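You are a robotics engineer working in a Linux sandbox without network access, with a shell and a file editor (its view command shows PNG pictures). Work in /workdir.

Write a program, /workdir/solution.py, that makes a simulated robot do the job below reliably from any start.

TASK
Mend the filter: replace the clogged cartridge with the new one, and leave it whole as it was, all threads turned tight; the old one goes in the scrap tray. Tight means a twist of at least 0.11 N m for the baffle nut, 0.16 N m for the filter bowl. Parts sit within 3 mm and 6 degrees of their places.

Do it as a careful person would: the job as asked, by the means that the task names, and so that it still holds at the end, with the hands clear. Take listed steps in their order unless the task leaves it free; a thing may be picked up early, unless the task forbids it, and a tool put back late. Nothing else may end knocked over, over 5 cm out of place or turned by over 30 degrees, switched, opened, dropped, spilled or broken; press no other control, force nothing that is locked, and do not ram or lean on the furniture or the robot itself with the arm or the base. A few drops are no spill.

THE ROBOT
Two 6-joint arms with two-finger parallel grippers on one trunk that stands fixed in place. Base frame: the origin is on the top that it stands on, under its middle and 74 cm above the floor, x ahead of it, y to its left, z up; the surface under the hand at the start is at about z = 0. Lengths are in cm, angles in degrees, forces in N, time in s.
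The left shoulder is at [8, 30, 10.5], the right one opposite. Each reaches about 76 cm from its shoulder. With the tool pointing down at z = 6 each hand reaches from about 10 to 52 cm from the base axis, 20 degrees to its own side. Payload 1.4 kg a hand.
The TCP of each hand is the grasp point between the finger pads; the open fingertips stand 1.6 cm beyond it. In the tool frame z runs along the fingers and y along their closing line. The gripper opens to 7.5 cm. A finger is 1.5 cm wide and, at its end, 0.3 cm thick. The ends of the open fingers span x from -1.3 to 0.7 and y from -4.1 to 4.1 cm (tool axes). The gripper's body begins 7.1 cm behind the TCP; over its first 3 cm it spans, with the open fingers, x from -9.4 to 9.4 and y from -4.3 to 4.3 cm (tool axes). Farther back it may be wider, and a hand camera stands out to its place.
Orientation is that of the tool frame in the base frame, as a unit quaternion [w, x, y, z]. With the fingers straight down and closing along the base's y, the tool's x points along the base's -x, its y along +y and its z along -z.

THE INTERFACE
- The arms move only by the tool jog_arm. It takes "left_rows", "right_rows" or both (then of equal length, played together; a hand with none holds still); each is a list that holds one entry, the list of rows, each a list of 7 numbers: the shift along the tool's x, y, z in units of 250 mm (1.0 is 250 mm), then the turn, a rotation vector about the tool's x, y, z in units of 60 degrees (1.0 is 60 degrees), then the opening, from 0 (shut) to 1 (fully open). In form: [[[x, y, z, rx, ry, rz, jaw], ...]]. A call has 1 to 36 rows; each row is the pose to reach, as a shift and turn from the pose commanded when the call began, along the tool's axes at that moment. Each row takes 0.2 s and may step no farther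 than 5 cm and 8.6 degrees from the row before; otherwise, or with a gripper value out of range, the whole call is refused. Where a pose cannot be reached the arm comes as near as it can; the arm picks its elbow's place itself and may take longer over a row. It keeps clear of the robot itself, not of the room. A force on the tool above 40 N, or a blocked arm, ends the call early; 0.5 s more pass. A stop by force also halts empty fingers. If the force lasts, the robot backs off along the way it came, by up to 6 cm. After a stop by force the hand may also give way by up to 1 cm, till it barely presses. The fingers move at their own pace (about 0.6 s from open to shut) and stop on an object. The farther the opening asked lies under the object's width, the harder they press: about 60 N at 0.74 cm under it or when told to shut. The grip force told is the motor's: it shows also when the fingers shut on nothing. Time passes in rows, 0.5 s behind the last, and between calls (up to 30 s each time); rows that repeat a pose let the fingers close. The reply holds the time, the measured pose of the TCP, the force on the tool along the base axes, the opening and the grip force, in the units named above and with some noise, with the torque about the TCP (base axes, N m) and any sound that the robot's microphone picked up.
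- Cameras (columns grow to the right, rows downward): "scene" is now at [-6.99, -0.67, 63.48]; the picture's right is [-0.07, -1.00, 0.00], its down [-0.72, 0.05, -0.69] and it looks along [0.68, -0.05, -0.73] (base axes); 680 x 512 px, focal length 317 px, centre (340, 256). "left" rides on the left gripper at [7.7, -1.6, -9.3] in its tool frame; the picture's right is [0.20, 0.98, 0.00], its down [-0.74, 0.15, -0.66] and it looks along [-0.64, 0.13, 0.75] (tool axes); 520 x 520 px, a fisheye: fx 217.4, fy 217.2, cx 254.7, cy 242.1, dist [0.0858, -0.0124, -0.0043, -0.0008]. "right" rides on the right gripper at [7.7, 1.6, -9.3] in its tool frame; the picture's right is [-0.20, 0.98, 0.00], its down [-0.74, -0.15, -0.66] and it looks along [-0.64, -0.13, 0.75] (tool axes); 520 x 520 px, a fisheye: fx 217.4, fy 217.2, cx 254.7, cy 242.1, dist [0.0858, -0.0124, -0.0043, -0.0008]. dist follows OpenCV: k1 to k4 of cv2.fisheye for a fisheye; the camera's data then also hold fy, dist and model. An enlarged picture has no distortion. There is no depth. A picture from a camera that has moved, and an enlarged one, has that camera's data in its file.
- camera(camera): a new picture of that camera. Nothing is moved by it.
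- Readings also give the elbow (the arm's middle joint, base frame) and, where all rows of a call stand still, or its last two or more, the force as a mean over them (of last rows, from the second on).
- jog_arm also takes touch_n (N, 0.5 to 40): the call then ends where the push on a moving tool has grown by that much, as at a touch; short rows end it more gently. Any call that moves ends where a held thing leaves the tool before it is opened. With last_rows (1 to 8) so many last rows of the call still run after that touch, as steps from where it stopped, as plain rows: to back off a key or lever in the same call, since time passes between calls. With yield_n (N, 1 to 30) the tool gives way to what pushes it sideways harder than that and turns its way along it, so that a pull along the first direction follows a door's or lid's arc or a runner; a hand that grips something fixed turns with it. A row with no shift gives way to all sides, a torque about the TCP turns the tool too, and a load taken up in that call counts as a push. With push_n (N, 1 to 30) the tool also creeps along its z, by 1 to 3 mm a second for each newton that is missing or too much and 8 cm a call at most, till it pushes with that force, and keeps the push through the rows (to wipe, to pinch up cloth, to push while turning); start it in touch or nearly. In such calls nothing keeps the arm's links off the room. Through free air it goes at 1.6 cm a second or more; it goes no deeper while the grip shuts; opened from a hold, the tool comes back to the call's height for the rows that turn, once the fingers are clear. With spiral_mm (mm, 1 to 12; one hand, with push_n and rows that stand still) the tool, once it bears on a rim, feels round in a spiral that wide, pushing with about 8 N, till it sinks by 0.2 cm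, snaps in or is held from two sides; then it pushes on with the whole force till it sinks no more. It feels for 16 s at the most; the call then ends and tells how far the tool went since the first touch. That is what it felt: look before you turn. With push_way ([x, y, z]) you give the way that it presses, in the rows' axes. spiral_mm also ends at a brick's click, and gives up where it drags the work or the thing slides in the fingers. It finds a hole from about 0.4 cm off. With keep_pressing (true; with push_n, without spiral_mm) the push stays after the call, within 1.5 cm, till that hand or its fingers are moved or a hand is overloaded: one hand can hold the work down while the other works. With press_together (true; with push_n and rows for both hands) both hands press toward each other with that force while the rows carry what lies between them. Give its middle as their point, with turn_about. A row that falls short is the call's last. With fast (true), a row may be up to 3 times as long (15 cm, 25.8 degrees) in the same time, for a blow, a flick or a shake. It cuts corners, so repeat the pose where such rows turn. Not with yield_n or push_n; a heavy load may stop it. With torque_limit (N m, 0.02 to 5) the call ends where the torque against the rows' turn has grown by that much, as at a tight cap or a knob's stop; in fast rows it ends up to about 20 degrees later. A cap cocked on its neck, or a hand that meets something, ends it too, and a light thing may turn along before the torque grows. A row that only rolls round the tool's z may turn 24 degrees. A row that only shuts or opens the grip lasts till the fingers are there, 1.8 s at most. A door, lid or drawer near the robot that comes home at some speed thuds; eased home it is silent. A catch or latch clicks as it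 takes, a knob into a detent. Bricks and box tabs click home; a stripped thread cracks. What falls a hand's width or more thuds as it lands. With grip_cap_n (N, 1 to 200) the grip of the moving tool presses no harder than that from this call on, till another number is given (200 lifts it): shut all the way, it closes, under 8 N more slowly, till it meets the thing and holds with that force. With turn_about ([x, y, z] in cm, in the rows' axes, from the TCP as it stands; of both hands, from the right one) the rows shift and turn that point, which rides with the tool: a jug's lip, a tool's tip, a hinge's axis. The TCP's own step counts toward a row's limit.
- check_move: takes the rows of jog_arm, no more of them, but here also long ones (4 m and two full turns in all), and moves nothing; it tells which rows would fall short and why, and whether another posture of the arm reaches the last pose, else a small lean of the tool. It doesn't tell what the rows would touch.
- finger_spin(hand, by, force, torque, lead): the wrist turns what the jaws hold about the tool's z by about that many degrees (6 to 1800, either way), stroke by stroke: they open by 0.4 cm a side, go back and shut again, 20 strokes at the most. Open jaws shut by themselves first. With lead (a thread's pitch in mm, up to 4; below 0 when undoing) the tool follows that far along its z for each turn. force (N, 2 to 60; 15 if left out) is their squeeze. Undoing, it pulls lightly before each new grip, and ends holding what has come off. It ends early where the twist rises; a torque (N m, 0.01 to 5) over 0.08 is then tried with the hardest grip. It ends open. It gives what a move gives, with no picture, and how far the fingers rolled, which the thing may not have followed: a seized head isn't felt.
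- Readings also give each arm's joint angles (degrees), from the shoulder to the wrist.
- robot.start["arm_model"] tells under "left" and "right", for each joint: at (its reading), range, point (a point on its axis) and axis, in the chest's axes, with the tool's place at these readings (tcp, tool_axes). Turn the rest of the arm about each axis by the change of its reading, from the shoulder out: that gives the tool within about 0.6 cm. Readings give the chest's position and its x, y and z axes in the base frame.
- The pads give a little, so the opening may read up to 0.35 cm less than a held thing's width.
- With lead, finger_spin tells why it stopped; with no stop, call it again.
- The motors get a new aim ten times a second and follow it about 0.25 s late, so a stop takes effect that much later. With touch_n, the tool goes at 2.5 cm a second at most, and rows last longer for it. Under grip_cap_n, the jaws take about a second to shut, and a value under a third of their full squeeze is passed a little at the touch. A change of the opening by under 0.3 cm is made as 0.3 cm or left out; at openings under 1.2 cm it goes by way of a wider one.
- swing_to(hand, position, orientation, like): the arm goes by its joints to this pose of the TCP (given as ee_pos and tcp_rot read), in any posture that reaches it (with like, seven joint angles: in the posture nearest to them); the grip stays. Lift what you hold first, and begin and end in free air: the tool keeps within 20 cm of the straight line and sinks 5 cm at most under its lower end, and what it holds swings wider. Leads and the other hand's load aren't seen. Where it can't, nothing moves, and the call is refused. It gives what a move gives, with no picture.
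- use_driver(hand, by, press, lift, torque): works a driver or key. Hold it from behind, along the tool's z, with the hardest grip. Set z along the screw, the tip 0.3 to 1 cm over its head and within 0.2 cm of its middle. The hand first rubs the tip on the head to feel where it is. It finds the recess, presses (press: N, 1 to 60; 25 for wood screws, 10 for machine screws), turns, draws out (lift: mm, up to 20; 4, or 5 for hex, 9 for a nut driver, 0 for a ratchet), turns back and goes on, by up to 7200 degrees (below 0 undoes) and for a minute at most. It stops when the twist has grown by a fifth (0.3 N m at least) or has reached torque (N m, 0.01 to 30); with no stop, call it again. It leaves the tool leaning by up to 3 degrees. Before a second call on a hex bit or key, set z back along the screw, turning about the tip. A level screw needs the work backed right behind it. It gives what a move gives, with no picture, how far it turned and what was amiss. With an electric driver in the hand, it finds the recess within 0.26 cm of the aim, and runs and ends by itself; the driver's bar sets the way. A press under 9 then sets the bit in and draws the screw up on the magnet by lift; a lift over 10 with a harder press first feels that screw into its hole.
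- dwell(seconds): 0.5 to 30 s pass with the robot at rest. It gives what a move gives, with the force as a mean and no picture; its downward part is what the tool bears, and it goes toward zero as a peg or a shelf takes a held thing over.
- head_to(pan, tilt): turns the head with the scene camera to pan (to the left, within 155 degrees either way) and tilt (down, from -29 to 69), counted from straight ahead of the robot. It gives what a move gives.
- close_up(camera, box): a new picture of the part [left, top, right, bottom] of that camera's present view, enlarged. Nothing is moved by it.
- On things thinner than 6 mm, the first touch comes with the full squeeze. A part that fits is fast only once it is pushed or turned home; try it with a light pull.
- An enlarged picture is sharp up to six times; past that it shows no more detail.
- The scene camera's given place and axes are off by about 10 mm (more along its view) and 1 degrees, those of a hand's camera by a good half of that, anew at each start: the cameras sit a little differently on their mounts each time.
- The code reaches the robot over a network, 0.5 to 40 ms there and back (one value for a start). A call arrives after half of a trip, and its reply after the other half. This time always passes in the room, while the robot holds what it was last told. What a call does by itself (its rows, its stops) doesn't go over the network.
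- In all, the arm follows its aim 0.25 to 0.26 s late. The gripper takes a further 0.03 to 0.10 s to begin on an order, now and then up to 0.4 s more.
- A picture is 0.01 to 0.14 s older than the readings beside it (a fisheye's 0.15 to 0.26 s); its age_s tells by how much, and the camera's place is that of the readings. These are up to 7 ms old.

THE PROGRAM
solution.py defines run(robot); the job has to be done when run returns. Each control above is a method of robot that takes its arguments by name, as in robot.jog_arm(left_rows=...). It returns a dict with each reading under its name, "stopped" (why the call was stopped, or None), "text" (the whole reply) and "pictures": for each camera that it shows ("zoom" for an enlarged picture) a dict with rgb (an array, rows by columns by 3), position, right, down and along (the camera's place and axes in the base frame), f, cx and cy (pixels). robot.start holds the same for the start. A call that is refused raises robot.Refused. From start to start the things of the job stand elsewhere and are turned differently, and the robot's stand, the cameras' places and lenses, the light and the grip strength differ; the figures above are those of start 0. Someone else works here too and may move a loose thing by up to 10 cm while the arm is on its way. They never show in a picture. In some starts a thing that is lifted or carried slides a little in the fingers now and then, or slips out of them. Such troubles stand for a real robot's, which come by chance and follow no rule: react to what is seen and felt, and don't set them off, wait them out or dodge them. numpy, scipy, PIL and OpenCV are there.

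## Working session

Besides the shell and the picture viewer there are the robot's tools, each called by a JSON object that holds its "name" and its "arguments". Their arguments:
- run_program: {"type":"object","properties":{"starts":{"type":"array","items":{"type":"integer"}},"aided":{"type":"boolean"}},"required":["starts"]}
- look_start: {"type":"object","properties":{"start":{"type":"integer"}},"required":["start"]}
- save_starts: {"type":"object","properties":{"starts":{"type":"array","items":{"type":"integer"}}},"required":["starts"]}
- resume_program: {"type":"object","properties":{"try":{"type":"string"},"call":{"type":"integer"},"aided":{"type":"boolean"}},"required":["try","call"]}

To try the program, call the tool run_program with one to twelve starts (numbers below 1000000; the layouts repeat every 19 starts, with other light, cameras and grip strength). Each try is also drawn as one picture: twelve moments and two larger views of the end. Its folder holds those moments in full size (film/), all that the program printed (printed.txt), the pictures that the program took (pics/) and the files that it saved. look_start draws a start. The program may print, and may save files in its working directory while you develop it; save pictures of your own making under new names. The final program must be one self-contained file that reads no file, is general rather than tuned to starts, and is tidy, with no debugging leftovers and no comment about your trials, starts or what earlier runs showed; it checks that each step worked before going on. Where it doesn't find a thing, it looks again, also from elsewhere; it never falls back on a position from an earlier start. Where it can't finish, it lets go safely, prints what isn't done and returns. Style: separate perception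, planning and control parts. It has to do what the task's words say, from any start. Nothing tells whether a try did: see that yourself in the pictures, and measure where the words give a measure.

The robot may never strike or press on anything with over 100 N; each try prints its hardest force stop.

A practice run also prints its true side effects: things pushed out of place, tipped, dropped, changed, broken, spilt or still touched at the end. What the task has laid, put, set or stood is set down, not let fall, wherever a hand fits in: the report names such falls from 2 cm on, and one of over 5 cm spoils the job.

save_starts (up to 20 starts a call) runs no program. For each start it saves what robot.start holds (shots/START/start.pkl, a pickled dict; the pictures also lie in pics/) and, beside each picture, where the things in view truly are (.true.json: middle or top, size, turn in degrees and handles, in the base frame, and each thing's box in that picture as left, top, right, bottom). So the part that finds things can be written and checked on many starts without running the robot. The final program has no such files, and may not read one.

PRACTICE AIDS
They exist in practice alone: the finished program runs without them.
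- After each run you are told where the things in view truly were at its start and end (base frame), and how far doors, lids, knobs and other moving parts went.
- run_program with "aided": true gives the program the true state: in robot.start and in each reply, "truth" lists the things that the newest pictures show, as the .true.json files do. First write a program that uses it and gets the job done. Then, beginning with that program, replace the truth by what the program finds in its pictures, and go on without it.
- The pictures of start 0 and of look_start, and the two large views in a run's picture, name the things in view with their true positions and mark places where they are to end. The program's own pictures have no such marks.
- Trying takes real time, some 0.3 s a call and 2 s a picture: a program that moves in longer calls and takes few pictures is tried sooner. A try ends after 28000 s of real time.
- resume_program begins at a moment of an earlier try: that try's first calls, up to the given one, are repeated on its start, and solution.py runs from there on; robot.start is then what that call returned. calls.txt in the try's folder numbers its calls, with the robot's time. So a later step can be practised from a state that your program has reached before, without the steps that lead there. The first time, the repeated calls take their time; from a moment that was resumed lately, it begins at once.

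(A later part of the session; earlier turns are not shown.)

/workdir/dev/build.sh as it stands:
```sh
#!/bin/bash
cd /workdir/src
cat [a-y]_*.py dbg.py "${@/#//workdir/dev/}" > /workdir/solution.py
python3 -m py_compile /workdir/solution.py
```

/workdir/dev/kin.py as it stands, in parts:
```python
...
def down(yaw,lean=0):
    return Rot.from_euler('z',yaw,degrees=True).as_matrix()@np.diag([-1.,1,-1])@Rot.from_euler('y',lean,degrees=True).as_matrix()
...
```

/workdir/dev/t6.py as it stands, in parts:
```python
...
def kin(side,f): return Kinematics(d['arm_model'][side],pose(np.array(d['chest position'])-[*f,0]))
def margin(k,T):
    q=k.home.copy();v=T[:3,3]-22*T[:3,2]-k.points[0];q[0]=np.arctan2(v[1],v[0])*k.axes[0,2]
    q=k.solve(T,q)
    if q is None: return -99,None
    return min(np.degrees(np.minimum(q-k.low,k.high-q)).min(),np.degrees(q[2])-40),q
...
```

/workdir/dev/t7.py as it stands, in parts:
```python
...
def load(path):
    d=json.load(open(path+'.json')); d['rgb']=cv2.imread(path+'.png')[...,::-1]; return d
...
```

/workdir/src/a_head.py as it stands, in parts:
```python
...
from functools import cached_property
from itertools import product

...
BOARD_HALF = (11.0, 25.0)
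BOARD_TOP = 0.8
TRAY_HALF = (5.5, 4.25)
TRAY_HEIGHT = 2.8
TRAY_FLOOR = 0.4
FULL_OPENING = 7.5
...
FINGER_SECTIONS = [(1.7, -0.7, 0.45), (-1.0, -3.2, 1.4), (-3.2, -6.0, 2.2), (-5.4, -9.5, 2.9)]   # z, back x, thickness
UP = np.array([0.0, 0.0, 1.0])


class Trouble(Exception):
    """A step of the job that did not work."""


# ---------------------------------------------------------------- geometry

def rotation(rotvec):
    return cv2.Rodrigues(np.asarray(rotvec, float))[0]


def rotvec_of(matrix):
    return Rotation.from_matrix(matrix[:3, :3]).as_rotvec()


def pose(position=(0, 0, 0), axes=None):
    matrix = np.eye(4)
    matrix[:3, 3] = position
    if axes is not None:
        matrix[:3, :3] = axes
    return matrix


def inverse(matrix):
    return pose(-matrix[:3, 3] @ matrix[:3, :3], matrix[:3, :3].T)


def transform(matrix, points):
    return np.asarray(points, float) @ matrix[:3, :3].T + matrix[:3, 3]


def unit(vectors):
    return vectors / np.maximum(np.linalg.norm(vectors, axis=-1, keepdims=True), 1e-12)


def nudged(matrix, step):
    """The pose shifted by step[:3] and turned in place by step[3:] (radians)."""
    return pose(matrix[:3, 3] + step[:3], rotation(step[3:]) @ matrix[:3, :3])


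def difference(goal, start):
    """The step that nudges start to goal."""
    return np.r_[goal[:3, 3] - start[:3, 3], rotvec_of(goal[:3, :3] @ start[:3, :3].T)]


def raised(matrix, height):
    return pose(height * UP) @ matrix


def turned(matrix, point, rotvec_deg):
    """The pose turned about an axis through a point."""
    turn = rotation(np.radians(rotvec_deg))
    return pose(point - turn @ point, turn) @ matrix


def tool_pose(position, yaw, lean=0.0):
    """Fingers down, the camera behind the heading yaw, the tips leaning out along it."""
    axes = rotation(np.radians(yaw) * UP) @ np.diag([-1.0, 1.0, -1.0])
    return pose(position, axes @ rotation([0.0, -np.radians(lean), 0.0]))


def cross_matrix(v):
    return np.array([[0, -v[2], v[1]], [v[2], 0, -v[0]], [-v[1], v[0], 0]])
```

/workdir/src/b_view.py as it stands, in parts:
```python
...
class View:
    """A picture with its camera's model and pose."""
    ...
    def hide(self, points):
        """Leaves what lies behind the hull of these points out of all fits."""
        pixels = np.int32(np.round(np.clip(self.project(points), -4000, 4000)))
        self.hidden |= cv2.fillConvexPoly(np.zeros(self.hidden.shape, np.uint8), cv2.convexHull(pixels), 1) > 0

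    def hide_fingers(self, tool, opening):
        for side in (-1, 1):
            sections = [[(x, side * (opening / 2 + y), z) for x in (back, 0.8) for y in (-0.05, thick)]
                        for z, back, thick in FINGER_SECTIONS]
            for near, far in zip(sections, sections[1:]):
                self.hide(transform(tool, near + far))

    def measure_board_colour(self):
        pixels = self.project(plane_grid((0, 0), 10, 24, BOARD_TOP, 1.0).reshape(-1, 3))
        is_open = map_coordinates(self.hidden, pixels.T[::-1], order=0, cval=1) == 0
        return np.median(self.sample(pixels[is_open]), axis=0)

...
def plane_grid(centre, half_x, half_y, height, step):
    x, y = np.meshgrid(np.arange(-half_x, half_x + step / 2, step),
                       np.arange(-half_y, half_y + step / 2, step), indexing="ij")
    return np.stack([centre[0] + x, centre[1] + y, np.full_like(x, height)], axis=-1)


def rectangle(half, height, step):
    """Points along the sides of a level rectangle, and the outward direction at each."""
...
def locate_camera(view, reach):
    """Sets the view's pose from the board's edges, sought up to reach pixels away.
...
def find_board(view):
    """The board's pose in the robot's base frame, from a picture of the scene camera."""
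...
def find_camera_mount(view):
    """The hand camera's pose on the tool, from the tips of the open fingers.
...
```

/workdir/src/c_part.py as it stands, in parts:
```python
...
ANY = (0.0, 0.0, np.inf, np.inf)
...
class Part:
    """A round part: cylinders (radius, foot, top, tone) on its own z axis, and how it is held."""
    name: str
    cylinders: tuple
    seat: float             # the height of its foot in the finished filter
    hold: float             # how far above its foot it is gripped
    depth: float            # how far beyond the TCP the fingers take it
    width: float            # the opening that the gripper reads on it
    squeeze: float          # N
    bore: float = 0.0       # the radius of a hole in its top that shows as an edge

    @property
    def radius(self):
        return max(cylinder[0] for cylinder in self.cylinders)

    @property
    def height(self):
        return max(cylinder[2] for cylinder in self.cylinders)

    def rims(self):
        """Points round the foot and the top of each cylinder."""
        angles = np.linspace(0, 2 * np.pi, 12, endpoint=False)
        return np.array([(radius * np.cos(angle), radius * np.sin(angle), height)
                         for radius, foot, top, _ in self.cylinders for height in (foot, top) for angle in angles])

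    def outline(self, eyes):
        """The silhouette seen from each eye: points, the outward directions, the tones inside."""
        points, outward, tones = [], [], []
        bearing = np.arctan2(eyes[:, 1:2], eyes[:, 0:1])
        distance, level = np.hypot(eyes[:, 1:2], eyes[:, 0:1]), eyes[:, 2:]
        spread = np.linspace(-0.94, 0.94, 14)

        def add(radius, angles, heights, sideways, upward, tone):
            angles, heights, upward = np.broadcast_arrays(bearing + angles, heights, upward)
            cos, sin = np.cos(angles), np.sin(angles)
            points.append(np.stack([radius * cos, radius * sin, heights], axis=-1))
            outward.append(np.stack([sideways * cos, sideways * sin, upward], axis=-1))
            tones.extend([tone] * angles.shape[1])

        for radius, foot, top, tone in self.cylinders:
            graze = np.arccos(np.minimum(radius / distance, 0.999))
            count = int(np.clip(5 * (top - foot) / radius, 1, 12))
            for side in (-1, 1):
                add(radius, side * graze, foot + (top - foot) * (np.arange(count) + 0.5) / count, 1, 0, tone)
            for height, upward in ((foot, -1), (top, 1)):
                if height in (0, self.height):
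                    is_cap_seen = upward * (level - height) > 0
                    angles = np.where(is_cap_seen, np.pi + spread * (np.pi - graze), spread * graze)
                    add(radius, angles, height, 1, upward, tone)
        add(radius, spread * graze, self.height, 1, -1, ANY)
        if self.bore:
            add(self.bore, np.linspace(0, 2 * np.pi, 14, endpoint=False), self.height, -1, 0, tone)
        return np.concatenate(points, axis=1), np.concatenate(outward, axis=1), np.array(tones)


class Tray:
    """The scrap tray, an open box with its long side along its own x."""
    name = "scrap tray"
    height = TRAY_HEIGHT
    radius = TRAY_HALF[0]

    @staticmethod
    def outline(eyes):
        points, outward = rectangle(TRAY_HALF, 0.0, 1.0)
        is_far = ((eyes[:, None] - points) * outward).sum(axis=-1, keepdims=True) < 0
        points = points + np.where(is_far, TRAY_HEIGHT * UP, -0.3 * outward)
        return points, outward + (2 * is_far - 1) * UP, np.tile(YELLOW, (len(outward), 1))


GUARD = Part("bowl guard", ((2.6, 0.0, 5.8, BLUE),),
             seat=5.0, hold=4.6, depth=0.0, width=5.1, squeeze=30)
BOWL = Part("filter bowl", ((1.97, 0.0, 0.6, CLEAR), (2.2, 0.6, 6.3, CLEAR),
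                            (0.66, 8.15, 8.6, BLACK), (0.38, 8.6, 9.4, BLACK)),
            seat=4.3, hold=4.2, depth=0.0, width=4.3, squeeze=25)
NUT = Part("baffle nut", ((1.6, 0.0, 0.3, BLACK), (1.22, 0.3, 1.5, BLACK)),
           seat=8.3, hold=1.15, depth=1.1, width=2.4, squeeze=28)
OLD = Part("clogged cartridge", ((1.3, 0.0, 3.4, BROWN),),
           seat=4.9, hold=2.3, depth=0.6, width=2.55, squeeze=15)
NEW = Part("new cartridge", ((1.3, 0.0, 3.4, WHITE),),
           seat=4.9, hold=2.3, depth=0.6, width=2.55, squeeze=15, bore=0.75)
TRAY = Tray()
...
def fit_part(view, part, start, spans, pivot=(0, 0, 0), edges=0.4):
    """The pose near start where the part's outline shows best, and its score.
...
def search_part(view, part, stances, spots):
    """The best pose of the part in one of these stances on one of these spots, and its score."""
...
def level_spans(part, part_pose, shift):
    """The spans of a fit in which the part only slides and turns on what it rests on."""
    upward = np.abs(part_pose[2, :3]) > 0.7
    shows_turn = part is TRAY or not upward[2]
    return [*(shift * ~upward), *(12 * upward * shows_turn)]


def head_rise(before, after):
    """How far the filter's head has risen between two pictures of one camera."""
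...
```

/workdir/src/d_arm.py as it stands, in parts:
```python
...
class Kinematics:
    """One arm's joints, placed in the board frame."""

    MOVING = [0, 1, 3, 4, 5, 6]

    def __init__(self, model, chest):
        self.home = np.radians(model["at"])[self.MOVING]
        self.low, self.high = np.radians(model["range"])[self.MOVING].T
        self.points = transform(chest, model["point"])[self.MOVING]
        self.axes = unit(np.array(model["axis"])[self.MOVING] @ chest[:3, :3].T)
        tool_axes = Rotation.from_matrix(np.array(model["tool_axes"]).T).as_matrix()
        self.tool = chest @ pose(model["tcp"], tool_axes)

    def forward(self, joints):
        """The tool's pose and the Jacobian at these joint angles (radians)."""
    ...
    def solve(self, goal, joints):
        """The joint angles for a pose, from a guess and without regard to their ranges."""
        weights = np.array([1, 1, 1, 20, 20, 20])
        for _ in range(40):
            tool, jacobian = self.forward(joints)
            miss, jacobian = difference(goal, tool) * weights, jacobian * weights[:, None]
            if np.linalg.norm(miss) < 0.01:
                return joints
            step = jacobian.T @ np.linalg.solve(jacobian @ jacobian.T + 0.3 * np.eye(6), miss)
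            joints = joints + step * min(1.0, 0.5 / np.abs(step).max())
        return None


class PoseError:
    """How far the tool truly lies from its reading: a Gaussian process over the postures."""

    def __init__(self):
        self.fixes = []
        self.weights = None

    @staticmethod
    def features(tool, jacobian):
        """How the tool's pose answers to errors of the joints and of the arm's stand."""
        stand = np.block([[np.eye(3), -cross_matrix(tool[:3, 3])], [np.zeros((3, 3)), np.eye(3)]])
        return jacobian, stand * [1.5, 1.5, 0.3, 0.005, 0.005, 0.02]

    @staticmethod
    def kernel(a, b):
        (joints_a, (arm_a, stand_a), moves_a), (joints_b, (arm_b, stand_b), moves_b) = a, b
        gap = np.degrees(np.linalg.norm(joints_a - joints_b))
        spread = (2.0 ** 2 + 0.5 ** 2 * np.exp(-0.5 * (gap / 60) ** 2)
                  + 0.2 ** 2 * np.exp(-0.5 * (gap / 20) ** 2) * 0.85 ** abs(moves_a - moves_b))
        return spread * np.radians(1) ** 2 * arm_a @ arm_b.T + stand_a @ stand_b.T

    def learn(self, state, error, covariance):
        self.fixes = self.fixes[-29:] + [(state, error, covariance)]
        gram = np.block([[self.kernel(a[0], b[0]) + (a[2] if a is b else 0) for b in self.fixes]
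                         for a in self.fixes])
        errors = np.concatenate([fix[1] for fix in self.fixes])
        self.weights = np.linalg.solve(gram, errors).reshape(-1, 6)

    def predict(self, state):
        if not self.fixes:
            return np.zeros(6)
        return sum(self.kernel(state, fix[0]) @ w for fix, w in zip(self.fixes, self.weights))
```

```bash
cd /workdir; cat dev/t6.py dev/data.py dev/t11.py dev/t13.py dev/t7.py; ls runs; python3 - <<'E'
import pickle
s=pickle.load(open('/workdir/shots/0/start.pkl','rb'))
print(s.keys()); print(s['arm_model'])
print(s['text'])
E
```

```text
import sys;sys.path.insert(0,'/workdir')
from solution import *
from scipy.spatial import cKDTree
import itertools
def frustum(a,b,n=8,m=(6,3)):
    P=[]
    for t in np.linspace(0,1,n):
        x0,x1,y0,y1,z=np.array(a)*(1-t)+np.array(b)*t
        nx=max(2,int((x1-x0)/1.0)+1);ny=max(2,int(abs(y1-y0)/1.0)+1)
        for x in np.linspace(x0,x1,nx):
            for y in np.linspace(y0,y1,ny): P.append([x,y,z])
    return np.array(P)
def cloud(w,side):
    P=[]
    for s in(-1,1):
        P.append(frustum((-.6,.7,s*w/2,s*(w/2+.35),1.6),(-9.5,.7,s*w/2,s*(w/2+2.7),-5.4)))
    e=max(w/2+2.7,7-w/2,4.3)
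    P.append(frustum((-9.5,.7,-e,e,-5.8),(-9.5,.7,-e,e,-7.1),2));P.append(frustum((-9.5,.7,-4.3,4.3,-8.3),(-9.5,.7,-4.3,4.3,-8.3),1))
    P.append(frustum((-7.4,-1.4,-3,3,-9),(-7.4,-1.4,-3,3,-24),10))
    y=-1.6 if side=='left' else 1.6
    P.append(frustum((6,9.4,y-1.6,y+1.6,-7.7),(6,9.4,y-1.6,y+1.6,-11),3));P.append(np.linspace([-1,0,-12],[7,y,-9.3],8))
    return np.vstack(P)
d=pickle.load(open('../shots/0/start.pkl','rb'))
def kin(side,f): return Kinematics(d['arm_model'][side],pose(np.array(d['chest position'])-[*f,0]))
def margin(k,T):
    q=k.home.copy();v=T[:3,3]-22*T[:3,2]-k.points[0];q[0]=np.arctan2(v[1],v[0])*k.axes[0,2]
    q=k.solve(T,q)
    if q is None: return -99,None
    return min(np.degrees(np.minimum(q-k.low,k.high-q)).min(),np.degrees(q[2])-40),q
if __name__=='__main__':
  for f in [(34,-1),(29,-1),(34,4),(34,14),(29,14)]:
    for gs,ns in (('left','right'),('right','left')):
        kg,kn=kin(gs,f),kin(ns,f);sg=-1 if gs=='left' else 1;G=[];N=[]
        cg,cn=cloud(5.2,gs),cloud(.7,ns)
        for h in range(30,121,15):
            for l in (15,30,45,55,65):
                T=tool_pose([0,0,9.7],sg*h,l);m,q=margin(kg,T)
                if m>6: P=np.vstack([transform(T,cg),transform(raised(T,1.5),cg)]);G.append((sg*h,l,m,cKDTree(P),P))
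            for l in (15,30,45,60,75,90):
              for roll in (0,90,-90):
                T=tool_pose([0,0,13.3],-sg*h,l)@pose([0,0,-.9],rotation([0,0,np.radians(roll)]));m,q=margin(kn,T)
                if m>6: N.append((-sg*h,l,roll,m,transform(T,cn)))
        R=[]
        for g in G:
            for n in N:
                A=np.vstack([g[4],n[4]]);leaf=((11.5+0.5*A[:,2]-A[:,0])*0.89).min()
                R.append((round(min(g[3].query(n[4])[0].min(),leaf),1),g[0],g[1],round(g[2]),'|',n[0],n[1],n[2],round(n[3])))
        R.sort(reverse=True);print(f,'guard:',gs)
        for r in [r for r in R if r[7]==0][:3]+[r for r in R if r[7]!=0][:2]: print('    ',*r)
import sys;sys.path.insert(0,'/workdir');sys.path.insert(0,'/workdir/dev')
from t7 import *
import glob
def entries(pattern):
    for f in sorted(glob.glob(f'/workdir/runs/{pattern}/log.pkl')):
        for i,e in enumerate(pickle.load(open(f,'rb'))):
            if 'pic' in e: e['id']=f.split('/')[-2].replace('_start','s')+':%d'%i; yield e
def true_of(e,name):
    for t in e['truth'] or []:
        if t['name']==name and 'centre' in t:
            o=next((u['centre'] for u in e['truth'] if u['name']=='filter service board'),e['origin'])
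            return np.array(t['centre'])-[o[0],o[1],0],t['tilt'],t
def view_of(e):
    v=View(e['pic'],e['cam'] if 'cam' in e else e['tool']@e['mount']); v.hide_fingers(v.pose@inverse(e['mount']),e['width']); return v
from data import *
np.set_printoptions(precision=2,suppress=True,linewidth=200)
spots=plane_grid((0,0),11,25,.8,.5).reshape(-1,3)
bc={};ims=[]
for e in entries('024*'):
    v=view_of(e);key=(e['id'].split(':')[0],e['side'])
    if e['name']=='survey': bc[key]=v.measure_board_colour()
    v.board_colour=bc[key]; out=[]
    c=true_of(e,'cartridge');tr=true_of(e,'scrap tray')
    if e['name'] in('survey','high'):
        t=time.time();P,s=search_part(v,NEW,[np.eye(4)],spots);out+=['new',(P[:2,3]-c[0][:2]) if c else P[:2,3],'%.2f %.1fs'%(s,time.time()-t)]
        t=time.time();P,s=search_part(v,TRAY,[pose(axes=rotation(UP*np.radians(y))) for y in range(0,180,15)],plane_grid((0,0),9,23,.8,1).reshape(-1,3));out+=['tray',(P[:2,3]-tr[0][:2]) if tr else P[:2,3],'%.0f'%np.degrees(np.arctan2(P[1,0],P[0,0])),'%.2f %.1fs'%(s,time.time()-t)]
        out+=[v.measure_board_colour().round()]
    if e['name']=='high zoom':
        P,s=fit_part(v,NEW,pose(c[0]+[.3,.3,-1.7]),[1,1,0,0,0,0]);out+=['new',P[:2,3]-c[0][:2],'%.2f'%s];ims.append(draw(v,NEW,P,(0,255,0)))
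    if e['name'].startswith('filter'):
        P,s=fit_part(v,GUARD,pose([.3,.3,5]),[1,1,0,0,0,0]);out+=['guard',P[:2,3],'%.2f'%s]
        Q,s=fit_part(v,BOWL,pose([.3,.3,4.3]),[1,1,0,0,0,0]);out+=['bowl',Q[:2,3],'%.2f'%s]
        if 'zoom' in e['name']: ims.append(draw(v,GUARD,P,(0,255,0),draw(v,BOWL,Q,(255,0,0))))
    print(e['id'],e['name'],e['side'][0],*out)
sheet(ims[:8],4,400)
from data import *
np.set_printoptions(precision=2,suppress=True,linewidth=200)
N={'bowl guard':GUARD,'filter bowl':BOWL,'baffle nut':NUT,'clogged cartridge':OLD,'cartridge':NEW}
ims=[]
for e in list(entries('01[4689]*'))+list(entries('017*'))+list(entries('022*')):
    w=e['name'].split()
    part={'guard':'bowl guard','bowl':'filter bowl','nut':'baffle nut','old':'clogged cartridge','new':'cartridge'}.get(w[0])
    if not part or w[1] in('turned',): continue
    t=true_of(e,part)
    if not t or t[1]>1: continue
    v=view_of(e);v.board_colour=np.array([118,114,112.]);p=N[part]
    T=pose(t[0]-UP*p.height/2);held=abs(e['width']-p.width)<.3
    P,s=fit_part(v,p,pose([.2,-.2,0])@T,[.8,.8,0,0,0,0]);out=['%-8s %-13s'%(e['id'],e['name']),'held' if held else '    ',(P-T)[:2,3],'%.2f'%s]
    if held:
        y=np.radians(yaw_of(e['tool']));T2=T@pose(axes=rotation(UP*y))
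        P,s=fit_part(v,p,T2,[1,.25,1.2,2,20,0],(0,0,p.hold),edges=.85);d=inverse(T2)@P
        out+=['free',d[:3,3],np.degrees(rotvec_of(d))[:2].round(1),'%.2f'%s]
        if w[1] in('up','over','held'): ims.append(draw(v,p,P,(0,255,0)))
    print(*out)
sheet(ims[2:18],4,400)
import sys;sys.path.insert(0,'/workdir')
from solution import *
import json,time
def load(path):
    d=json.load(open(path+'.json')); d['rgb']=cv2.imread(path+'.png')[...,::-1]; return d
def draw(view,part,P,col,img=None,S=2):
    if img is None:
        img=cv2.resize(np.clip(view.rgb*1.3,0,255).astype(np.uint8),None,fx=S,fy=S,interpolation=cv2.INTER_CUBIC)
        m=cv2.resize(np.uint8(view.hidden),None,fx=S,fy=S,interpolation=0)>0; img[m,0]=np.minimum(img[m,0].astype(int)+40,255)
    pts,_,_=part.outline(transform(inverse(P),view.pose[:3,3])[None])
    for p in view.project(transform(P,pts[0])):
        cv2.circle(img,tuple(np.int32(np.round(((p+.5)*S-.5)*16)).tolist()),20,col,-1,cv2.LINE_AA,4)
    return img
def sheet(ims,cols,size=520):
    ims=[cv2.resize(i,(size,size),interpolation=cv2.INTER_AREA) for i in ims]
    while len(ims)%cols: ims.append(ims[0]*0)
    cv2.imwrite('/workdir/pics/m.png',np.vstack([np.hstack(ims[i:i+cols]) for i in range(0,len(ims),cols)])[...,::-1])
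if __name__=='__main__':
    L=pickle.load(open('/workdir/runs/008_start5/log.pkl','rb'))
    ims=[]
    fm={s:load(f'/workdir/runs/008_start5/pics/000_{s}') for s in('left','right')}
    for e in L:
        if e['name'] not in('nipple pre','guard pre','above'): continue
        for pic in (dict(fm[e['side']],rgb=e['view']),e['zoom']):
            v=View(pic,e['tool']@e['mount']); v.hide_fingers(e['tool'],e['width'])
            t=time.time();P,s=fit_part(v,GUARD,pose([0,0,5]),[2.5,2.5,1.5,0,0])
            print(e['name'],P[:3,3].round(2),round(s,2),round(time.time()-t,2))
            ims.append(draw(v,GUARD,P,(0,255,0),draw(v,GUARD,pose([0,0,5]),(255,0,0))))
    sheet(ims,3)
002_start0
003_start1
004_start5
007_start5
008_start5
009_start5
010_start5
011_start5
012_start5
013_start5
014_start5
015_start5
016_start5
017_start5
018_start5
019_start5
020_start5
021_start5
022_start5
023_start5
024_start0
024_start1
024_start2
024_start3
024_start4
024_start6
024_start7
024_start8
dict_keys(['stopped', 'text', 't', 'left_ee_pos', 'left_tcp_rot', 'left_ft_force', 'left_torque', 'left_gripper_width', 'left_finger_force', 'left_joint angles', 'left_elbow', 'right_ee_pos', 'right_tcp_rot', 'right_ft_force', 'right_torque', 'right_gripper_width', 'right_finger_force', 'right_joint angles', 'right_elbow', 'chest position', 'chest axes', 'head pan, tilt', 'pictures', 'arm_model'])
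{'left': {'at': [0.29, 24.91, 0.01, 72.62, 82.35, 89.8, 0.37], 'range': [[-148.0, 173.0], [-88.0, 118.0], [0.0, 0.0], [2.0, 175.0], [-88.0, 88.0], [2.0, 178.0], [-118.0, 118.0]], 'point': [[6.0, 30.0, -4.09], [8.0, 29.99, 0.0], [8.0, 29.99, 0.0], [19.12, 29.93, 23.95], [44.2, 29.8, 26.68], [48.16, 29.78, 19.29], [44.22, 29.79, 15.75]], 'axis': [[0.0, 0.0, -1.0], [0.0051, 1.0, 0.0], [0.0, 0.0, 0.0], [0.0051, 1.0, 0.0], [0.0051, 1.0, 0.0], [1.0, -0.0051, 0.0019], [-0.0019, 0.0035, 1.0]], 'slides': [False, False, False, False, False, False, False], 'tcp': [39.84, 29.74, 2.64], 'tool_axes': [[-1.0, -0.0013, -0.0019], [-0.0013, 1.0, -0.0035], [0.0019, -0.0035, -1.0]]}, 'right': {'at': [0.24, 24.84, 0.0, 72.85, 82.07, 89.73, 0.23], 'range': [[-148.0, 173.0], [-88.0, 118.0], [0.0, 0.0], [2.0, 175.0], [-88.0, 88.0], [2.0, 178.0], [-118.0, 118.0]], 'point': [[6.0, -30.0, -4.09], [8.0, -29.99, 0.0], [8.0, -29.99, 0.0], [19.09, -29.94, 23.96], [44.17, -29.84, 26.63], [48.15, -29.82, 19.24], [44.22, -29.82, 15.7]], 'axis': [[0.0, 0.0, 1.0], [-0.0042, 1.0, 0.0], [0.0, 0.0, 0.0], [-0.0042, 1.0, 0.0], [-0.0042, 1.0, 0.0], [-1.0, -0.0042, -0.0042], [0.0041, 0.0047, -1.0]], 'slides': [False, False, False, False, False, False, False], 'tcp': [39.87, -29.76, 2.58], 'tool_axes': [[-1.0, -0.0002, -0.0041], [-0.0002, 1.0, 0.0047], [0.0041, 0.0047, -1.0]]}}
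t: 0.0
left_ee_pos: [39.84, 29.76, 13.13]
left_tcp_rot: [0.001, -0.001, 1.0, -0.002]
left_ft_force: [0.2, -0.1, 0.2]
left_torque: [0.0, 0.0, -0.01]
left_gripper_width: 7.5
left_finger_force: 0.0
left_joint angles: [0.3, 24.9, 0.0, 72.6, 82.4, 89.8, 0.4]
left_elbow: [19.1, 29.89, 34.41]
right_ee_pos: [39.86, -29.76, 13.09]
right_tcp_rot: [0.002, 0.0, 1.0, 0.003]
right_ft_force: [1.3, 0.3, 0.9]
right_torque: [-0.02, 0.02, -0.01]
right_gripper_width: 7.5
right_finger_force: 0.0
right_joint angles: [0.2, 24.8, 0.0, 72.9, 82.1, 89.7, 0.2]
right_elbow: [19.1, -29.9, 34.51]
chest position: [0.01, 0.02, 10.51]
chest axes: [[1.0, 0.0, 0.0], [0.0, 1.0, 0.0], [0.0, 0.0, 1.0]]
head pan, tilt: [-4.3, 46.6]
```

View /workdir/start0/pics/000_scene.png

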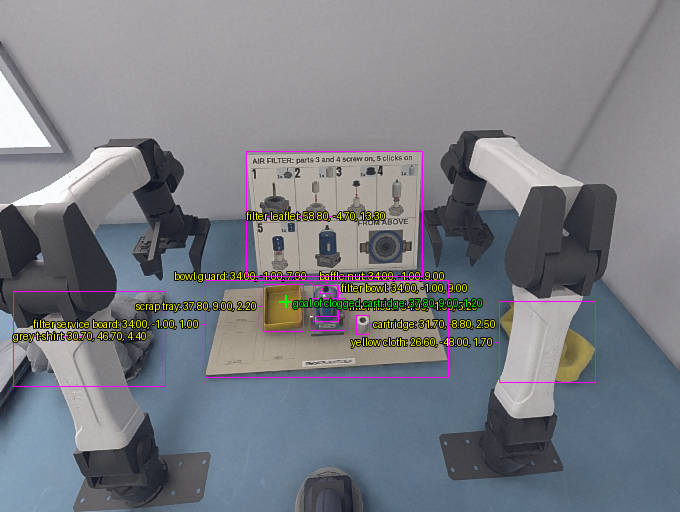

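```bash
cd /workdir/dev; cat > t15.py <<'E'
from t6 import *
for f in [(34,-1),(29,-1),(34,4),(29,4),(34,9),(34,14),(29,14)]:
    for s in('left','right'):
        k=kin(s,f);h=np.degrees(np.arctan2(*(-k.points[0,1::-1])))
        out=[]
        for l in(15,22,30):
            out.append('l%d '%l+' '.join('%3.0f'%margin(k,tool_pose([0,0,11],h+d,l))[0] for d in(-75,-60,-30,0,30,60,75))+' up %3.0f'%margin(k,tool_pose([0,0,19.5],h,l))[0])
        V=margin(k,tool_pose([0,0,9.5],-70,58) if s=='left' else tool_pose([0,0,13.4],110,72))[0]
        print(f,s[0],'h%.0f'%h,' | '.join(out),'V %.0f'%V)
E
python3 t15.py
cat > t16.py <<'E'
from data import *
np.set_printoptions(precision=2,suppress=True,linewidth=200)
for n in range(0,59):
    s=pickle.load(open(f'/workdir/shots/{n}/start.pkl','rb'))
    tr=json.load(open(f'/workdir/shots/{n}/pics/000_scene.true.json')); tr=tr if isinstance(tr,list) else tr['things']
    T={t['name']:t for t in tr}; o=np.array(T['filter service board']['centre'])*[1,1,0]
    v=View(s['pictures']['scene']); B=find_board(v); v.board_colour=v.measure_board_colour()
    v.hide(transform(pose([0,0,.8]),Part('f',((3.7,0,10,ANY),(2.2,10,13,ANY)),0,0,0,0,0).rims()))
    P,sc=search_part(v,NEW,[np.eye(4)],plane_grid((0,0),11,25,.8,.5).reshape(-1,3))
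    Q,sq=search_part(v,TRAY,[pose(axes=rotation(UP*np.radians(y))) for y in range(0,180,15)],plane_grid((0,0),9,23,.8,1).reshape(-1,3))
    c=T.get('cartridge')
    print(n,'new',(P[:2,3]-(np.array(c['centre'])-o)[:2]) if c else P[:2,3],'%.2f'%sc,'tray',Q[:2,3]-(np.array(T['scrap tray']['centre'])-o)[:2],'%.0f'%np.degrees(np.arctan2(Q[1,0],Q[0,0])),T['scrap tray']['yaw'],'%.2f'%sq)
E
python3 t16.py
```

```text
(34, -1) l h-48 l15   9  14  21  23  21  14   9 up  -2 | l22  11  19  30  34  30  19  11 up  13 | l30  13  25  41  47  41  25  13 up  27 V 47
(34, -1) r h46 l15  11  16  22  25  22  16  11 up   2 | l22  13  21  32  35  32  21  13 up  15 | l30  15  26  42  47  42  26  15 up  28 V 17
(29, -1) l h-53 l15  13  18  24  26  24  18  13 up   5 | l22  15  22  33  36  33  22  15 up  16 | l30  17  27  43  48  43  27  17 up  28 V 39
(29, -1) r h52 l15  15  19  25  28  25  19  15 up   7 | l22  16  23  34  37  34  23  16 up  17 | l30  18  28  43  48  43  28  18 up  29 V 18
(34, 4) l h-43 l15  14  18  24  27  24  18  14 up   5 | l22  15  22  33  37  33  22  15 up  16 | l30  17  27  43  48  43  27  17 up  28 V 42
(34, 4) r h51 l15   5  10  17  20  17  10   5 up -99 | l22   8  16  28  32  28  16   8 up   6 | l30  10  22  39  45  39  22  10 up  25 V 19
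(29, 4) l h-49 l15  17  21  27  29  27  21  17 up   9 | l22  18  24  34  38  34  24  18 up  18 | l30  19  29  43  48  43  29  19 up  29 V 33
(29, 4) r h56 l15  10  15  22  24  22  15  10 up   0 | l22  12  20  31  35  31  20  12 up  14 | l30  14  25  41  47  41  25  14 up  27 V 22
(34, 9) l h-37 l15  16  20  27  29  27  20  16 up   9 | l22  18  24  34  38  34  24  18 up  18 | l30  19  29  43  48  43  29  19 up  29 V 39
(34, 9) r h54 l15 -99 -17  -6  -3  -6 -17 -99 up -99 | l22 -13   1  14  18  14   1 -13 up -99 | l30  -3  13  30  35  30  13  -3 up   7 V 23
(34, 14) l h-30 l15  18  22  28  30  28  22  18 up  10 | l22  19  25  35  38  35  25  19 up  19 | l30  20  29  43  48  43  29  20 up  29 V 38
(34, 14) r h58 l15 -99 -99 -99 -99 -99 -99 -99 up -99 | l22 -99 -99 -99 -15 -99 -99 -99 up -99 | l30 -99 -99   9  17   9 -99 -99 up -99 V 27
(29, 14) l h-35 l15  19  22  28  30  28  22  19 up  11 | l22  19  25  34  38  34  25  19 up  18 | l30  19  28  41  46  41  28  19 up  27 V 30
(29, 14) r h62 l15 -99 -99 -99 -99 -99 -99 -99 up -99 | l22 -99 -21   4   9   4 -21 -99 up -99 | l30 -99   2  23  28  23   2 -99 up  -5 V 30
0 new [ 0.14 -0.03] 0.49 tray [-0.09 -0.08] 4 4.0 0.81
1 new [0.14 0.09] 0.48 tray [-0.24 -0.1 ] 90 -90.0 0.72
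2 new [0.05 0.14] 0.41 tray [-0.14 -0.06] 90 -90.0 0.67
3 new [0.14 0.07] 0.52 tray [-0.05 -0.09] 90 -90.0 0.70
4 new [0.09 0.11] 0.44 tray [-0.15 -0.15] 91 -90.0 0.70
5 new [0.08 0.12] 0.41 tray [-0.1   0.08] 92 -90.0 0.68
6 new [0.27 0.18] 0.45 tray [-0.1  -0.03] 89 -90.0 0.71
7 new [0.05 0.14] 0.51 tray [-0.1  -0.07] 90 -90.0 0.70
8 new [0.09 0.15] 0.44 tray [-0.1  0. ] 90 -90.0 0.70
9 new [0.11 0.05] 0.46 tray [-0.   -0.03] 90 -90.0 0.69
10 new [0.08 0.14] 0.52 tray [-0.13 -0.02] 88 -90.0 0.72
11 new [0.12 0.1 ] 0.55 tray [-0.12 -0.05] 91 -90.0 0.73
12 new [0.06 0.03] 0.58 tray [-0.04 -0.1 ] 90 -90.0 0.68
13 new [0.05 0.13] 0.41 tray [-0.05 -0.03] 90 -90.0 0.68
14 new [0.11 0.01] 0.42 tray [-0.16  0.07] 90 -90.0 0.68
15 new [0.25 0.17] 0.50 tray [-0.14 -0.03] 90 -90.0 0.72
16 new [0.14 0.06] 0.44 tray [-0.18 -0.1 ] 89 -90.0 0.71
17 new [0.23 0.2 ] 0.41 tray [ 0.32 -0.08] 90 -90.0 0.67
18 new [0.04 0.1 ] 0.42 tray [-0.23 -0.03] 91 -90.0 0.72
19 new [0.15 0.01] 0.51 tray [-0.02  0.04] 4 4.0 0.85
20 new [0.13 0.08] 0.42 tray [-0.1  -0.13] 90 -90.0 0.70
21 new [0.05 0.13] 0.36 tray [-0.27  0.09] 91 -90.0 0.68
22 new [0.25 0.15] 0.47 tray [-0.1 -0.1] 90 -90.0 0.71
23 new [0.09 0.07] 0.44 tray [-0.25  0.  ] 89 -90.0 0.71
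24 new [0.11 0.16] 0.40 tray [-0.06  0.05] 91 -90.0 0.70
25 new [0.22 0.16] 0.42 tray [-0.1 -0.1] 91 -90.0 0.70
26 new [0.07 0.07] 0.47 tray [-0.15 -0.05] 89 -90.0 0.71
27 new [0.27 0.15] 0.47 tray [-0.37 -0.06] 90 -90.0 0.71
28 new [0.16 0.04] 0.51 tray [-0.15 -0.02] 90 -90.0 0.71
29 new [0.06 0.1 ] 0.45 tray [-0.21  0.1 ] 88 -90.0 0.70
30 new [0.11 0.13] 0.50 tray [-0.32 -0.06] 92 -90.0 0.71
31 new [0.07 0.03] 0.59 tray [-0.06 -0.08] 90 -90.0 0.68
32 new [0.24 0.17] 0.39 tray [-0.13 -0.07] 91 -90.0 0.68
33 new [ 0.21 -0.07] 0.53 tray [-0.05  0.1 ] 91 -90.0 0.67
34 new [0.25 0.1 ] 0.39 tray [-0.29 -0.06] 91 -90.0 0.71
35 new [0.04 0.12] 0.44 tray [-0.16 -0.15] 90 -90.0 0.70
36 new [0.23 0.21] 0.46 tray [ 0.03 -0.06] 89 -90.0 0.69
37 new [0.1  0.11] 0.52 tray [-0.18 -0.07] 91 -90.0 0.72
38 new [ 0.14 -0.01] 0.56 tray [-0.01 -0.06] 3 4.0 0.80
39 new [0.11 0.11] 0.43 tray [-0.07 -0.01] 91 -90.0 0.69
40 new [0.23 0.21] 0.45 tray [-0.19 -0.02] 90 -90.0 0.69
41 new [0.26 0.12] 0.45 tray [-0.01 -0.04] 91 -90.0 0.70
42 new [0.04 0.09] 0.51 tray [-0.13 -0.15] 90 -90.0 0.71
43 new [0.08 0.11] 0.34 tray [-0.1   0.08] 91 -90.0 0.69
44 new [0.07 0.04] 0.42 tray [-0.1  -0.07] 89 -90.0 0.69
45 new [0.11 0.08] 0.44 tray [0.45 0.01] 90 -90.0 0.73
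46 new [0.13 0.08] 0.42 tray [-0.06 -0.03] 90 -90.0 0.70
47 new [0.11 0.07] 0.44 tray [-0.13 -0.09] 90 -90.0 0.71
48 new [0.08 0.12] 0.54 tray [-0.16 -0.03] 91 -90.0 0.73
49 new [0.09 0.13] 0.48 tray [ 0.46 -0.07] 91 -90.0 0.73
50 new [0.08 0.04] 0.57 tray [-0.08 -0.03] 91 -90.0 0.68
51 new [0.08 0.1 ] 0.37 tray [-0.09 -0.09] 91 -90.0 0.67
52 new [ 0.01 -0.01] 0.44 tray [-0.17  0.1 ] 89 -90.0 0.68
53 new [0.22 0.2 ] 0.44 tray [-0.22  0.1 ] 89 -90.0 0.70
54 new [0.11 0.12] 0.48 tray [-0.18  0.06] 90 -90.0 0.70
55 new [0.06 0.11] 0.42 tray [-0.08 -0.07] 90 -90.0 0.68
56 new [0.06 0.12] 0.48 tray [-0.09 -0.06] 90 -90.0 0.71
57 new [ 0.23 -0.07] 0.54 tray [ 0.02 -0.02] 4 4.0 0.81
58 new [0.13 0.13] 0.46 tray [-0.23 -0.03] 90 -90.0 0.70
```

```bash
cd /workdir; grep -h -o "heard.*" runs/*/printed.txt | sort | uniq -c | sort -rn | head; grep -h -o "stopped[^/]*" runs/*/printed.txt | sed 's/[0-9.]\+/N/g' | sort | uniq -c | sort -rn | head -20; ls runs/023_start5 runs/023_start5/pics | head -40; tail -5 runs/023_start5/calls.txt | cut -c1-300; grep -h "Tz" runs/020_start5/printed.txt | head -20 | cut -c1-260
```

```text
      2 heard: pop
      1 heard: snap
      6 stopped in row N (left hand): the force on the tool changed by as much as was asked; the commanded pose now lies on the row's line, as far along as th
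      3 stopped: the jaws are shut, and hold nothing
      2 stopped in row N (left hand): the force on the tool changed by as much as was asked; the commanded pose now lies on the row's line, as far along as the tool got
      1 stopped: the arm has no room for the strokes
      1 stopped', 'text', 'N times; it has an f, cx and cy of its own', 'truth', 'pictures'])
      1 stopped in row N (left hand): the torque grew by the amount asked; the commanded pose is now the measured one
      1 stopped in row N (left hand): the held thing left the tool; the commanded pose is now the measured one
      1 stopped in row N (left hand): the force on the tool passed its limit at N N (the readings are from after the stop); the commanded pose is now the measured one {} {'stops so far': 'N, the hardest at N N', 'stopped in row N (left hand)': 'the force on the tool passed its limit at N N (the readings are from after the stop); the commanded pose is now the measured one'}
      1 stopped in row N (left hand): the force on the tool changed by as much as was asked; the commanded pose now lies on the row's line, as far along as the tool got {'touch_n': N} {'stops so far': 'N, the hardest at N N', 'stopped in row N (left hand)': "the force on the tool changed by as much as was asked; the commanded pose now lies on the row's line, as far along as the tool got"}
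runs/023_start5:
calls.txt
film
film.png
log.pkl
pics
printed.txt
solution.py
state.pkl

runs/023_start5/pics:
692_zoom.json
692_zoom.png
694_left.json
694_left.png
698_zoom.json
698_zoom.png
700_zoom.json
700_zoom.png
702_zoom.json
702_zoom.png
704_zoom.json
704_zoom.png
706_zoom.json
706_zoom.png
708_zoom.json
708_zoom.png
710_zoom.json
710_zoom.png
714_zoom.json
714_zoom.png
638 1120.6 s close_up
639 1121.7 s jog_arm
640 1122.7 s jog_arm
641 1124.6 s jog_arm
642 1124.6 s close_up
  l t979 3 [0.04 -0.01 9.74 y-30 l15 s-0] lag [0.04 -0.01 0.03|-0.3 -0.4 -0.1] F 0 0 4.7 Tz 0.01 w 4.28 21 j4 57 
  l t981 3 [-0.02 -0.01 9.61 y-30 l15 s-0] lag [-0.02 -0.01 0.10|-0.3 -0.4 -0.3] F 1 -0 9.0 Tz 0.01 w 4.28 21 j4 56 
  l t982 3 [-0.03 -0.00 9.57 y-30 l15 s-0] lag [-0.02 -0.00 0.26|-0.3 -0.4 -0.1] F -0 1 12.2 Tz 0.0 w 4.28 20 j4 56 
  l t983 3 [-0.04 -0.03 9.53 y-30 l15 s-0] lag [-0.03 -0.03 0.42|-0.3 -0.4 -0.3] F -2 1 15.2 Tz 0.02 w 4.28 21 j4 56 
  l t984 3 [-0.09 0.01 9.47 y-30 l16 s-0] lag [-0.09 0.01 0.56|-0.3 -0.5 -0.1] F -3 2 17.5 Tz 0.04 w 4.28 21 j4 56 
  l t988 14 [-0.06 0.23 9.43 y-89 l14 s-0] lag [-0.05 0.23 0.23|0.8 0.0 0.7] F -0 2 11.2 Tz 0.01 w 4.28 20 j4 65 
```

```bash
cd /workdir; cp -r src src_v1; python3 - <<'E'
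import re
p='src/a_head.py'; s=open(p).read()
s=s.replace('''def turned(matrix, point, rotvec_deg):
    """The pose turned about an axis through a point."""
    turn = rotation(np.radians(rotvec_deg))
    return pose(point - turn @ point, turn) @ matrix


def tool_pose(position, yaw, lean=0.0):
    """Fingers down, the camera behind the heading yaw, the tips leaning out along it."""
    axes = rotation(np.radians(yaw) * UP) @ np.diag([-1.0, 1.0, -1.0])
    return pose(position, axes @ rotation([0.0, -np.radians(lean), 0.0]))
''','''def upright(position, yaw=0.0):
    return pose(position, rotation(np.radians(yaw) * UP))


def yaw_of(matrix):
    return np.degrees(np.arctan2(-matrix[0, 1], matrix[1, 1]))


def tool_pose(position, yaw, lean):
    """Fingers down, the camera behind the heading yaw, the tips leaning out along it."""
    axes = np.diag([-1.0, 1.0, -1.0]) @ rotation([0.0, -np.radians(lean), 0.0])
    return upright(position, yaw) @ pose(axes=axes)


def line(start, goal, stride, turn=7.5):
    """Poses from start (left out) to goal, so many centimetres and degrees apart at most."""
    spin = np.radians(yaw_of(goal) - yaw_of(start)) * np.r_[0, 0, 0, UP]
    step = difference(nudged(goal, -spin), start)
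    angle = np.degrees(np.linalg.norm(spin) + np.linalg.norm(step[3:]))
    count = int(max(np.linalg.norm(step[:3]) / stride, angle / turn)) + 1
    return [nudged(nudged(start, step * k / count), spin * k / count) for k in range(1, count + 1)]


def box_distance(beyond):
    """The signed distance to a box, from how far a point lies beyond each pair of its faces."""
    return np.linalg.norm(np.maximum(beyond, 0), axis=-1) + np.minimum(beyond.max(axis=-1), 0)
''')
s=s.replace('''class Trouble(Exception):
    """A step of the job that did not work."""
''','''class Trouble(Exception):
    """A step of the job that cannot be done."""


class Setback(Trouble):
    """A step that went wrong and may be tried again."""
''')
open(p,'w').write(s)

p='src/c_part.py'; s=open(p).read()
s=s.replace('''    bore: float = 0.0       # the radius of a hole in its top that shows as an edge
''','''    score: float            # the least outline score at which it counts as seen
    bore: float = 0.0       # the radius of a hole in its top that shows as an edge
''')
s=s.replace('''    def outline(self, eyes):
        """The silhouette''','''    def distance(self, points):
        beyond = np.c_[np.hypot(points[:, 0], points[:, 1]), np.abs(points[:, 2] - self.height / 2)]
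        return box_distance(beyond - (self.radius, self.height / 2))

    def outline(self, eyes):
        """The silhouette''')
s=s.replace('''    radius = TRAY_HALF[0]

''','''    radius = TRAY_HALF[0]
    score = 0.5

    @staticmethod
    def rims():
        return np.vstack([rectangle(TRAY_HALF, height, 0.7)[0] for height in (0.0, TRAY_HEIGHT)])

    @staticmethod
    def distance(points):
        from_wall = np.abs(box_distance(np.abs(points[:, :2]) - TRAY_HALF) + 0.15) - 0.15
        return box_distance(np.c_[from_wall, points[:, 2] - TRAY_HEIGHT])

''')
s=s.replace("width=5.1, squeeze=30)","width=5.1, squeeze=30, score=0.3)")
s=s.replace("width=4.3, squeeze=25)","width=4.3, squeeze=25, score=0.25)")
s=s.replace("width=2.4, squeeze=28)","width=2.4, squeeze=28, score=0.3)")
s=s.replace("width=2.55, squeeze=15)","width=2.55, squeeze=15, score=0.25)")
s=s.replace("width=2.55, squeeze=15, bore=0.75)","width=2.55, squeeze=15, score=0.28, bore=0.75)")
open(p,'w').write(s)
E
cat > src/d_plan.py <<'E'


HEAD_BOXES = np.array([(3.65, 3.65, 1.9), (2.6, 2.6, 5.0), (1.4, 4.2, 4.4), (0.3, 0.3, 9.5)])   # half x, half y, top
LEANS = (20, 28, 36)
HOVER = 1.0             # the gap under a part or a fingertip before it comes down


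def gripper_points(side, opening):
    """Points on the fingers, their racks, the wrist and the camera, in the tool frame."""
    def solid(near, far, sections):
        return [(x, y, z) for x0, x1, y0, y1, z in np.linspace(near, far, sections)
                for x in np.linspace(x0, x1, int((x1 - x0) / 1.5) + 2)
                for y in np.linspace(y0, y1, int(abs(y1 - y0) / 1.5) + 2)]

    half = opening / 2
    rack, lens = max(half + 2.7, 7 - half), -1.6 if side == "left" else 1.6
    points = []
    for sign in (-1, 1):
        points += solid((-0.6, 0.7, sign * half, sign * (half + 0.35), 1.6),
                        (-9.5, 0.7, sign * half, sign * (half + 2.7), -5.4), 7)
    points += solid((-9.5, 0.7, -rack, rack, -5.8), (-9.5, 0.7, -rack, rack, -7.1), 2)
    points += solid((-7.4, -1.4, -3, 3, -9), (-7.4, -1.4, -3, 3, -24), 6)
    points += solid((6, 9.4, lens - 1.6, lens + 1.6, -7.7), (6, 9.4, lens - 1.6, lens + 1.6, -11), 3)
    return np.vstack([points, np.linspace((-1, 0, -12), (7, lens, -9.3), 6)])


def opening_for(part):
    return min(part.width + 2.2, FULL_OPENING)


def nominal_hold(part, lean):
    """The part's pose in the tool frame when it is gripped upright at this lean."""
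    return pose([0, 0, part.depth]) @ inverse(tool_pose(part.hold * UP, 0, lean))


def holding(hold, foot, yaw):
    """The tool pose with this yaw that stands a part, so held, upright at foot."""
    return upright(foot, yaw - yaw_of(inverse(hold))) @ inverse(hold)


class Scene:
    """Where the loose things are, and how far a shape keeps from everything."""

    def __init__(self):
        self.axis = np.zeros(3)
        self.mounted = [OLD, NUT, BOWL, GUARD]
        self.loose = {}

    def pose_of(self, part):
        return upright(self.axis + part.seat * UP) if part in self.mounted else self.loose[part]

    def top(self):
        """The height of the filter as far as it is built up."""
        return max([HEAD_BOXES[-1, 2]] + [part.seat + part.height for part in self.mounted])

    def clearance(self, points, ignoring=None):
        """ignoring is a part that is about to be touched; on the filter, the whole filter."""
        x, y, z = points.T
        gaps = [z + 0.8, 0.89 * (11.5 + 0.5 * z - x), np.maximum(34 - np.abs(y), z - 15)]
        things = [thing for thing in self.loose if thing is not ignoring]
        if ignoring not in self.mounted:
            things += self.mounted
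            gaps += [box_distance(np.abs(points - self.axis) - box) for box in HEAD_BOXES]
        gaps += [thing.distance(transform(inverse(self.pose_of(thing)), points)) for thing in things]
        return min(gap.min() for gap in gaps)

    def route(self, shape, start, goal):
        """Poses that take the shape from start to goal as low as it safely goes, like a taut string."""
        path = [start] + line(start, goal, 1.5)
        heights = []
        for tool in path:
            points = transform(tool, shape)
            rise = next((rise for rise in np.arange(0, 20, 0.5) if self.clearance(points + rise * UP) > 0.9), 20)
            heights.append(tool[2, 3] + rise + 0.5 * (rise > 0))
        taut = list(heights)
        for i, j in combinations(range(len(path)), 2):
            taut[i:j + 1] = np.maximum(taut[i:j + 1], np.linspace(heights[i], heights[j], j + 1 - i))
        return [raised(tool, height - tool[2, 3]) for tool, height in zip(path, taut)] + [goal]


class Planner:
    """Chooses hands, grips and places; a merit of 1 means ample room and reach."""

    def __init__(self, scene, arms):
        self.scene, self.arms = scene, arms

    def best_yaw(self, side, part, hold, foot):
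        """The merit and the yaw of the best way to take or leave a part that stands at foot."""
        arm, shape = self.arms[side], gripper_points(side, opening_for(part))
        on_filter = np.linalg.norm((foot - self.scene.axis)[:2]) < 1
        lift = self.scene.top() + HOVER - foot[2] if on_filter else part.height + 2
        options = []
        for swing in (0,) if on_filter else range(-90, 91, 15):
            yaw = arm.heading(foot) + swing
            tool = holding(hold, foot, yaw)
            points = transform(tool, shape)
            room = 2.0 if on_filter else min(self.scene.clearance(points + rise * UP, part) for rise in (0, 2, 4, 6))
            options.append((min(room / 2, 1.0) - abs(swing) / 900, yaw, tool))
        best = (-np.inf, None)
        for room, yaw, tool in sorted(options, key=lambda option: -option[0]):
            if room > best[0]:
                reach = min(arm.margin(tool), arm.margin(raised(tool, lift)))
                best = max(best, (min(room, reach / 10), yaw), key=lambda option: option[0])
        return best

    def choose(self, part, feet, favourite="left"):
        """The merit, the hand and the lean that serve the part best at all of these places."""
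        best = (-np.inf, None, None)
        for side, lean in product(sorted(self.arms, key=lambda side: side != favourite), LEANS):
            cost = (lean - LEANS[0]) / 100 + 0.2 * (side != favourite)
            if 1 - cost > best[0]:
                merit = min(self.best_yaw(side, part, nominal_hold(part, lean), foot)[0] for foot in feet)
                best = max(best, (merit - cost, side, lean), key=lambda option: option[0])
        return best

    def parking_spot(self, side, part, hold):
        """A free spot on the board that this hand reaches and that leaves the cartridges within reach."""
        scene = self.scene
        spots = plane_grid((-0.5, 0), 7, 21, BOARD_TOP, 1.75).reshape(-1, 3)
        room = [(np.linalg.norm(spots - scene.axis, axis=1) - 3.7 - part.radius) / (4.5 + 0.3 * part.height)]
        for thing, place in scene.loose.items():
            gap = thing.distance(transform(inverse(place), spots + UP)) - part.radius
            inside = thing is TRAY and np.all(np.abs(transform(inverse(place), spots)[:, :2]) < TRAY_HALF, axis=1)
            room.append(np.where(inside, 0, gap) / (3.5 + 0.35 * max(part.height, thing.height)))
        rank = np.minimum(np.min(room, axis=0), 1) - np.linalg.norm(spots - (-3, 9, 0), axis=1) / 200
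        best = (-np.inf, None)
        for k in np.argsort(-rank)[:60]:
            if rank[k] < best[0]:
                break
            merit = min(rank[k], self.best_yaw(side, part, hold, spots[k])[0])
            if merit > best[0]:
                scene.loose[part] = pose(spots[k])
                for cartridge, foot in ((NEW, scene.loose[NEW][:3, 3]), (OLD, self.tray_spot())):
                    merit = min(merit, self.choose(cartridge, [foot])[0] + 0.4)
                del scene.loose[part]
            best = max(best, (merit, spots[k]), key=lambda option: option[0])
        return best[1]

    def tray_spot(self):
        return self.scene.loose[TRAY][:3, 3] + TRAY_FLOOR * UP
E
python3 - <<'E'
p='/workdir/src/d_arm.py'; s=open(p).read()
s=s.replace('''        return None


class PoseError''','''        return None

    def heading(self, point):
        """The yaw of the way from the shoulder to a point."""
        x, y, _ = point - self.points[0]
        return np.degrees(np.arctan2(y, x))

    def margin(self, goal):
        """How many degrees the joints keep from their limits and from a stretched elbow."""
        guess = self.home.copy()
        guess[0] = np.radians(self.heading(goal[:3, 3] - 22 * goal[:3, 2])) * self.axes[0, 2]
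        joints = self.solve(goal, guess)
        if joints is None:
            return -90.0
        return np.degrees(min(*(joints - self.low), *(self.high - joints), joints[2] - 0.7))

    def strained(self, reading, joints, force):
        """The command under which the soft joints make the tool exert a force at this reading."""
        jacobian = self.forward(joints)[1]
        return nudged(reading, jacobian @ (force @ jacobian[:3] / 100 / self.STIFFNESS))


class PoseError''')
s=s.replace('''    MOVING = [0, 1, 3, 4, 5, 6]
''','''    MOVING = [0, 1, 3, 4, 5, 6]
    STIFFNESS = np.array([300, 300, 300, 18, 13, 13])   # N m per radian
''')
s=s.replace('''        return spread * np.radians(1) ** 2 * arm_a @ arm_b.T + stand_a @ stand_b.T
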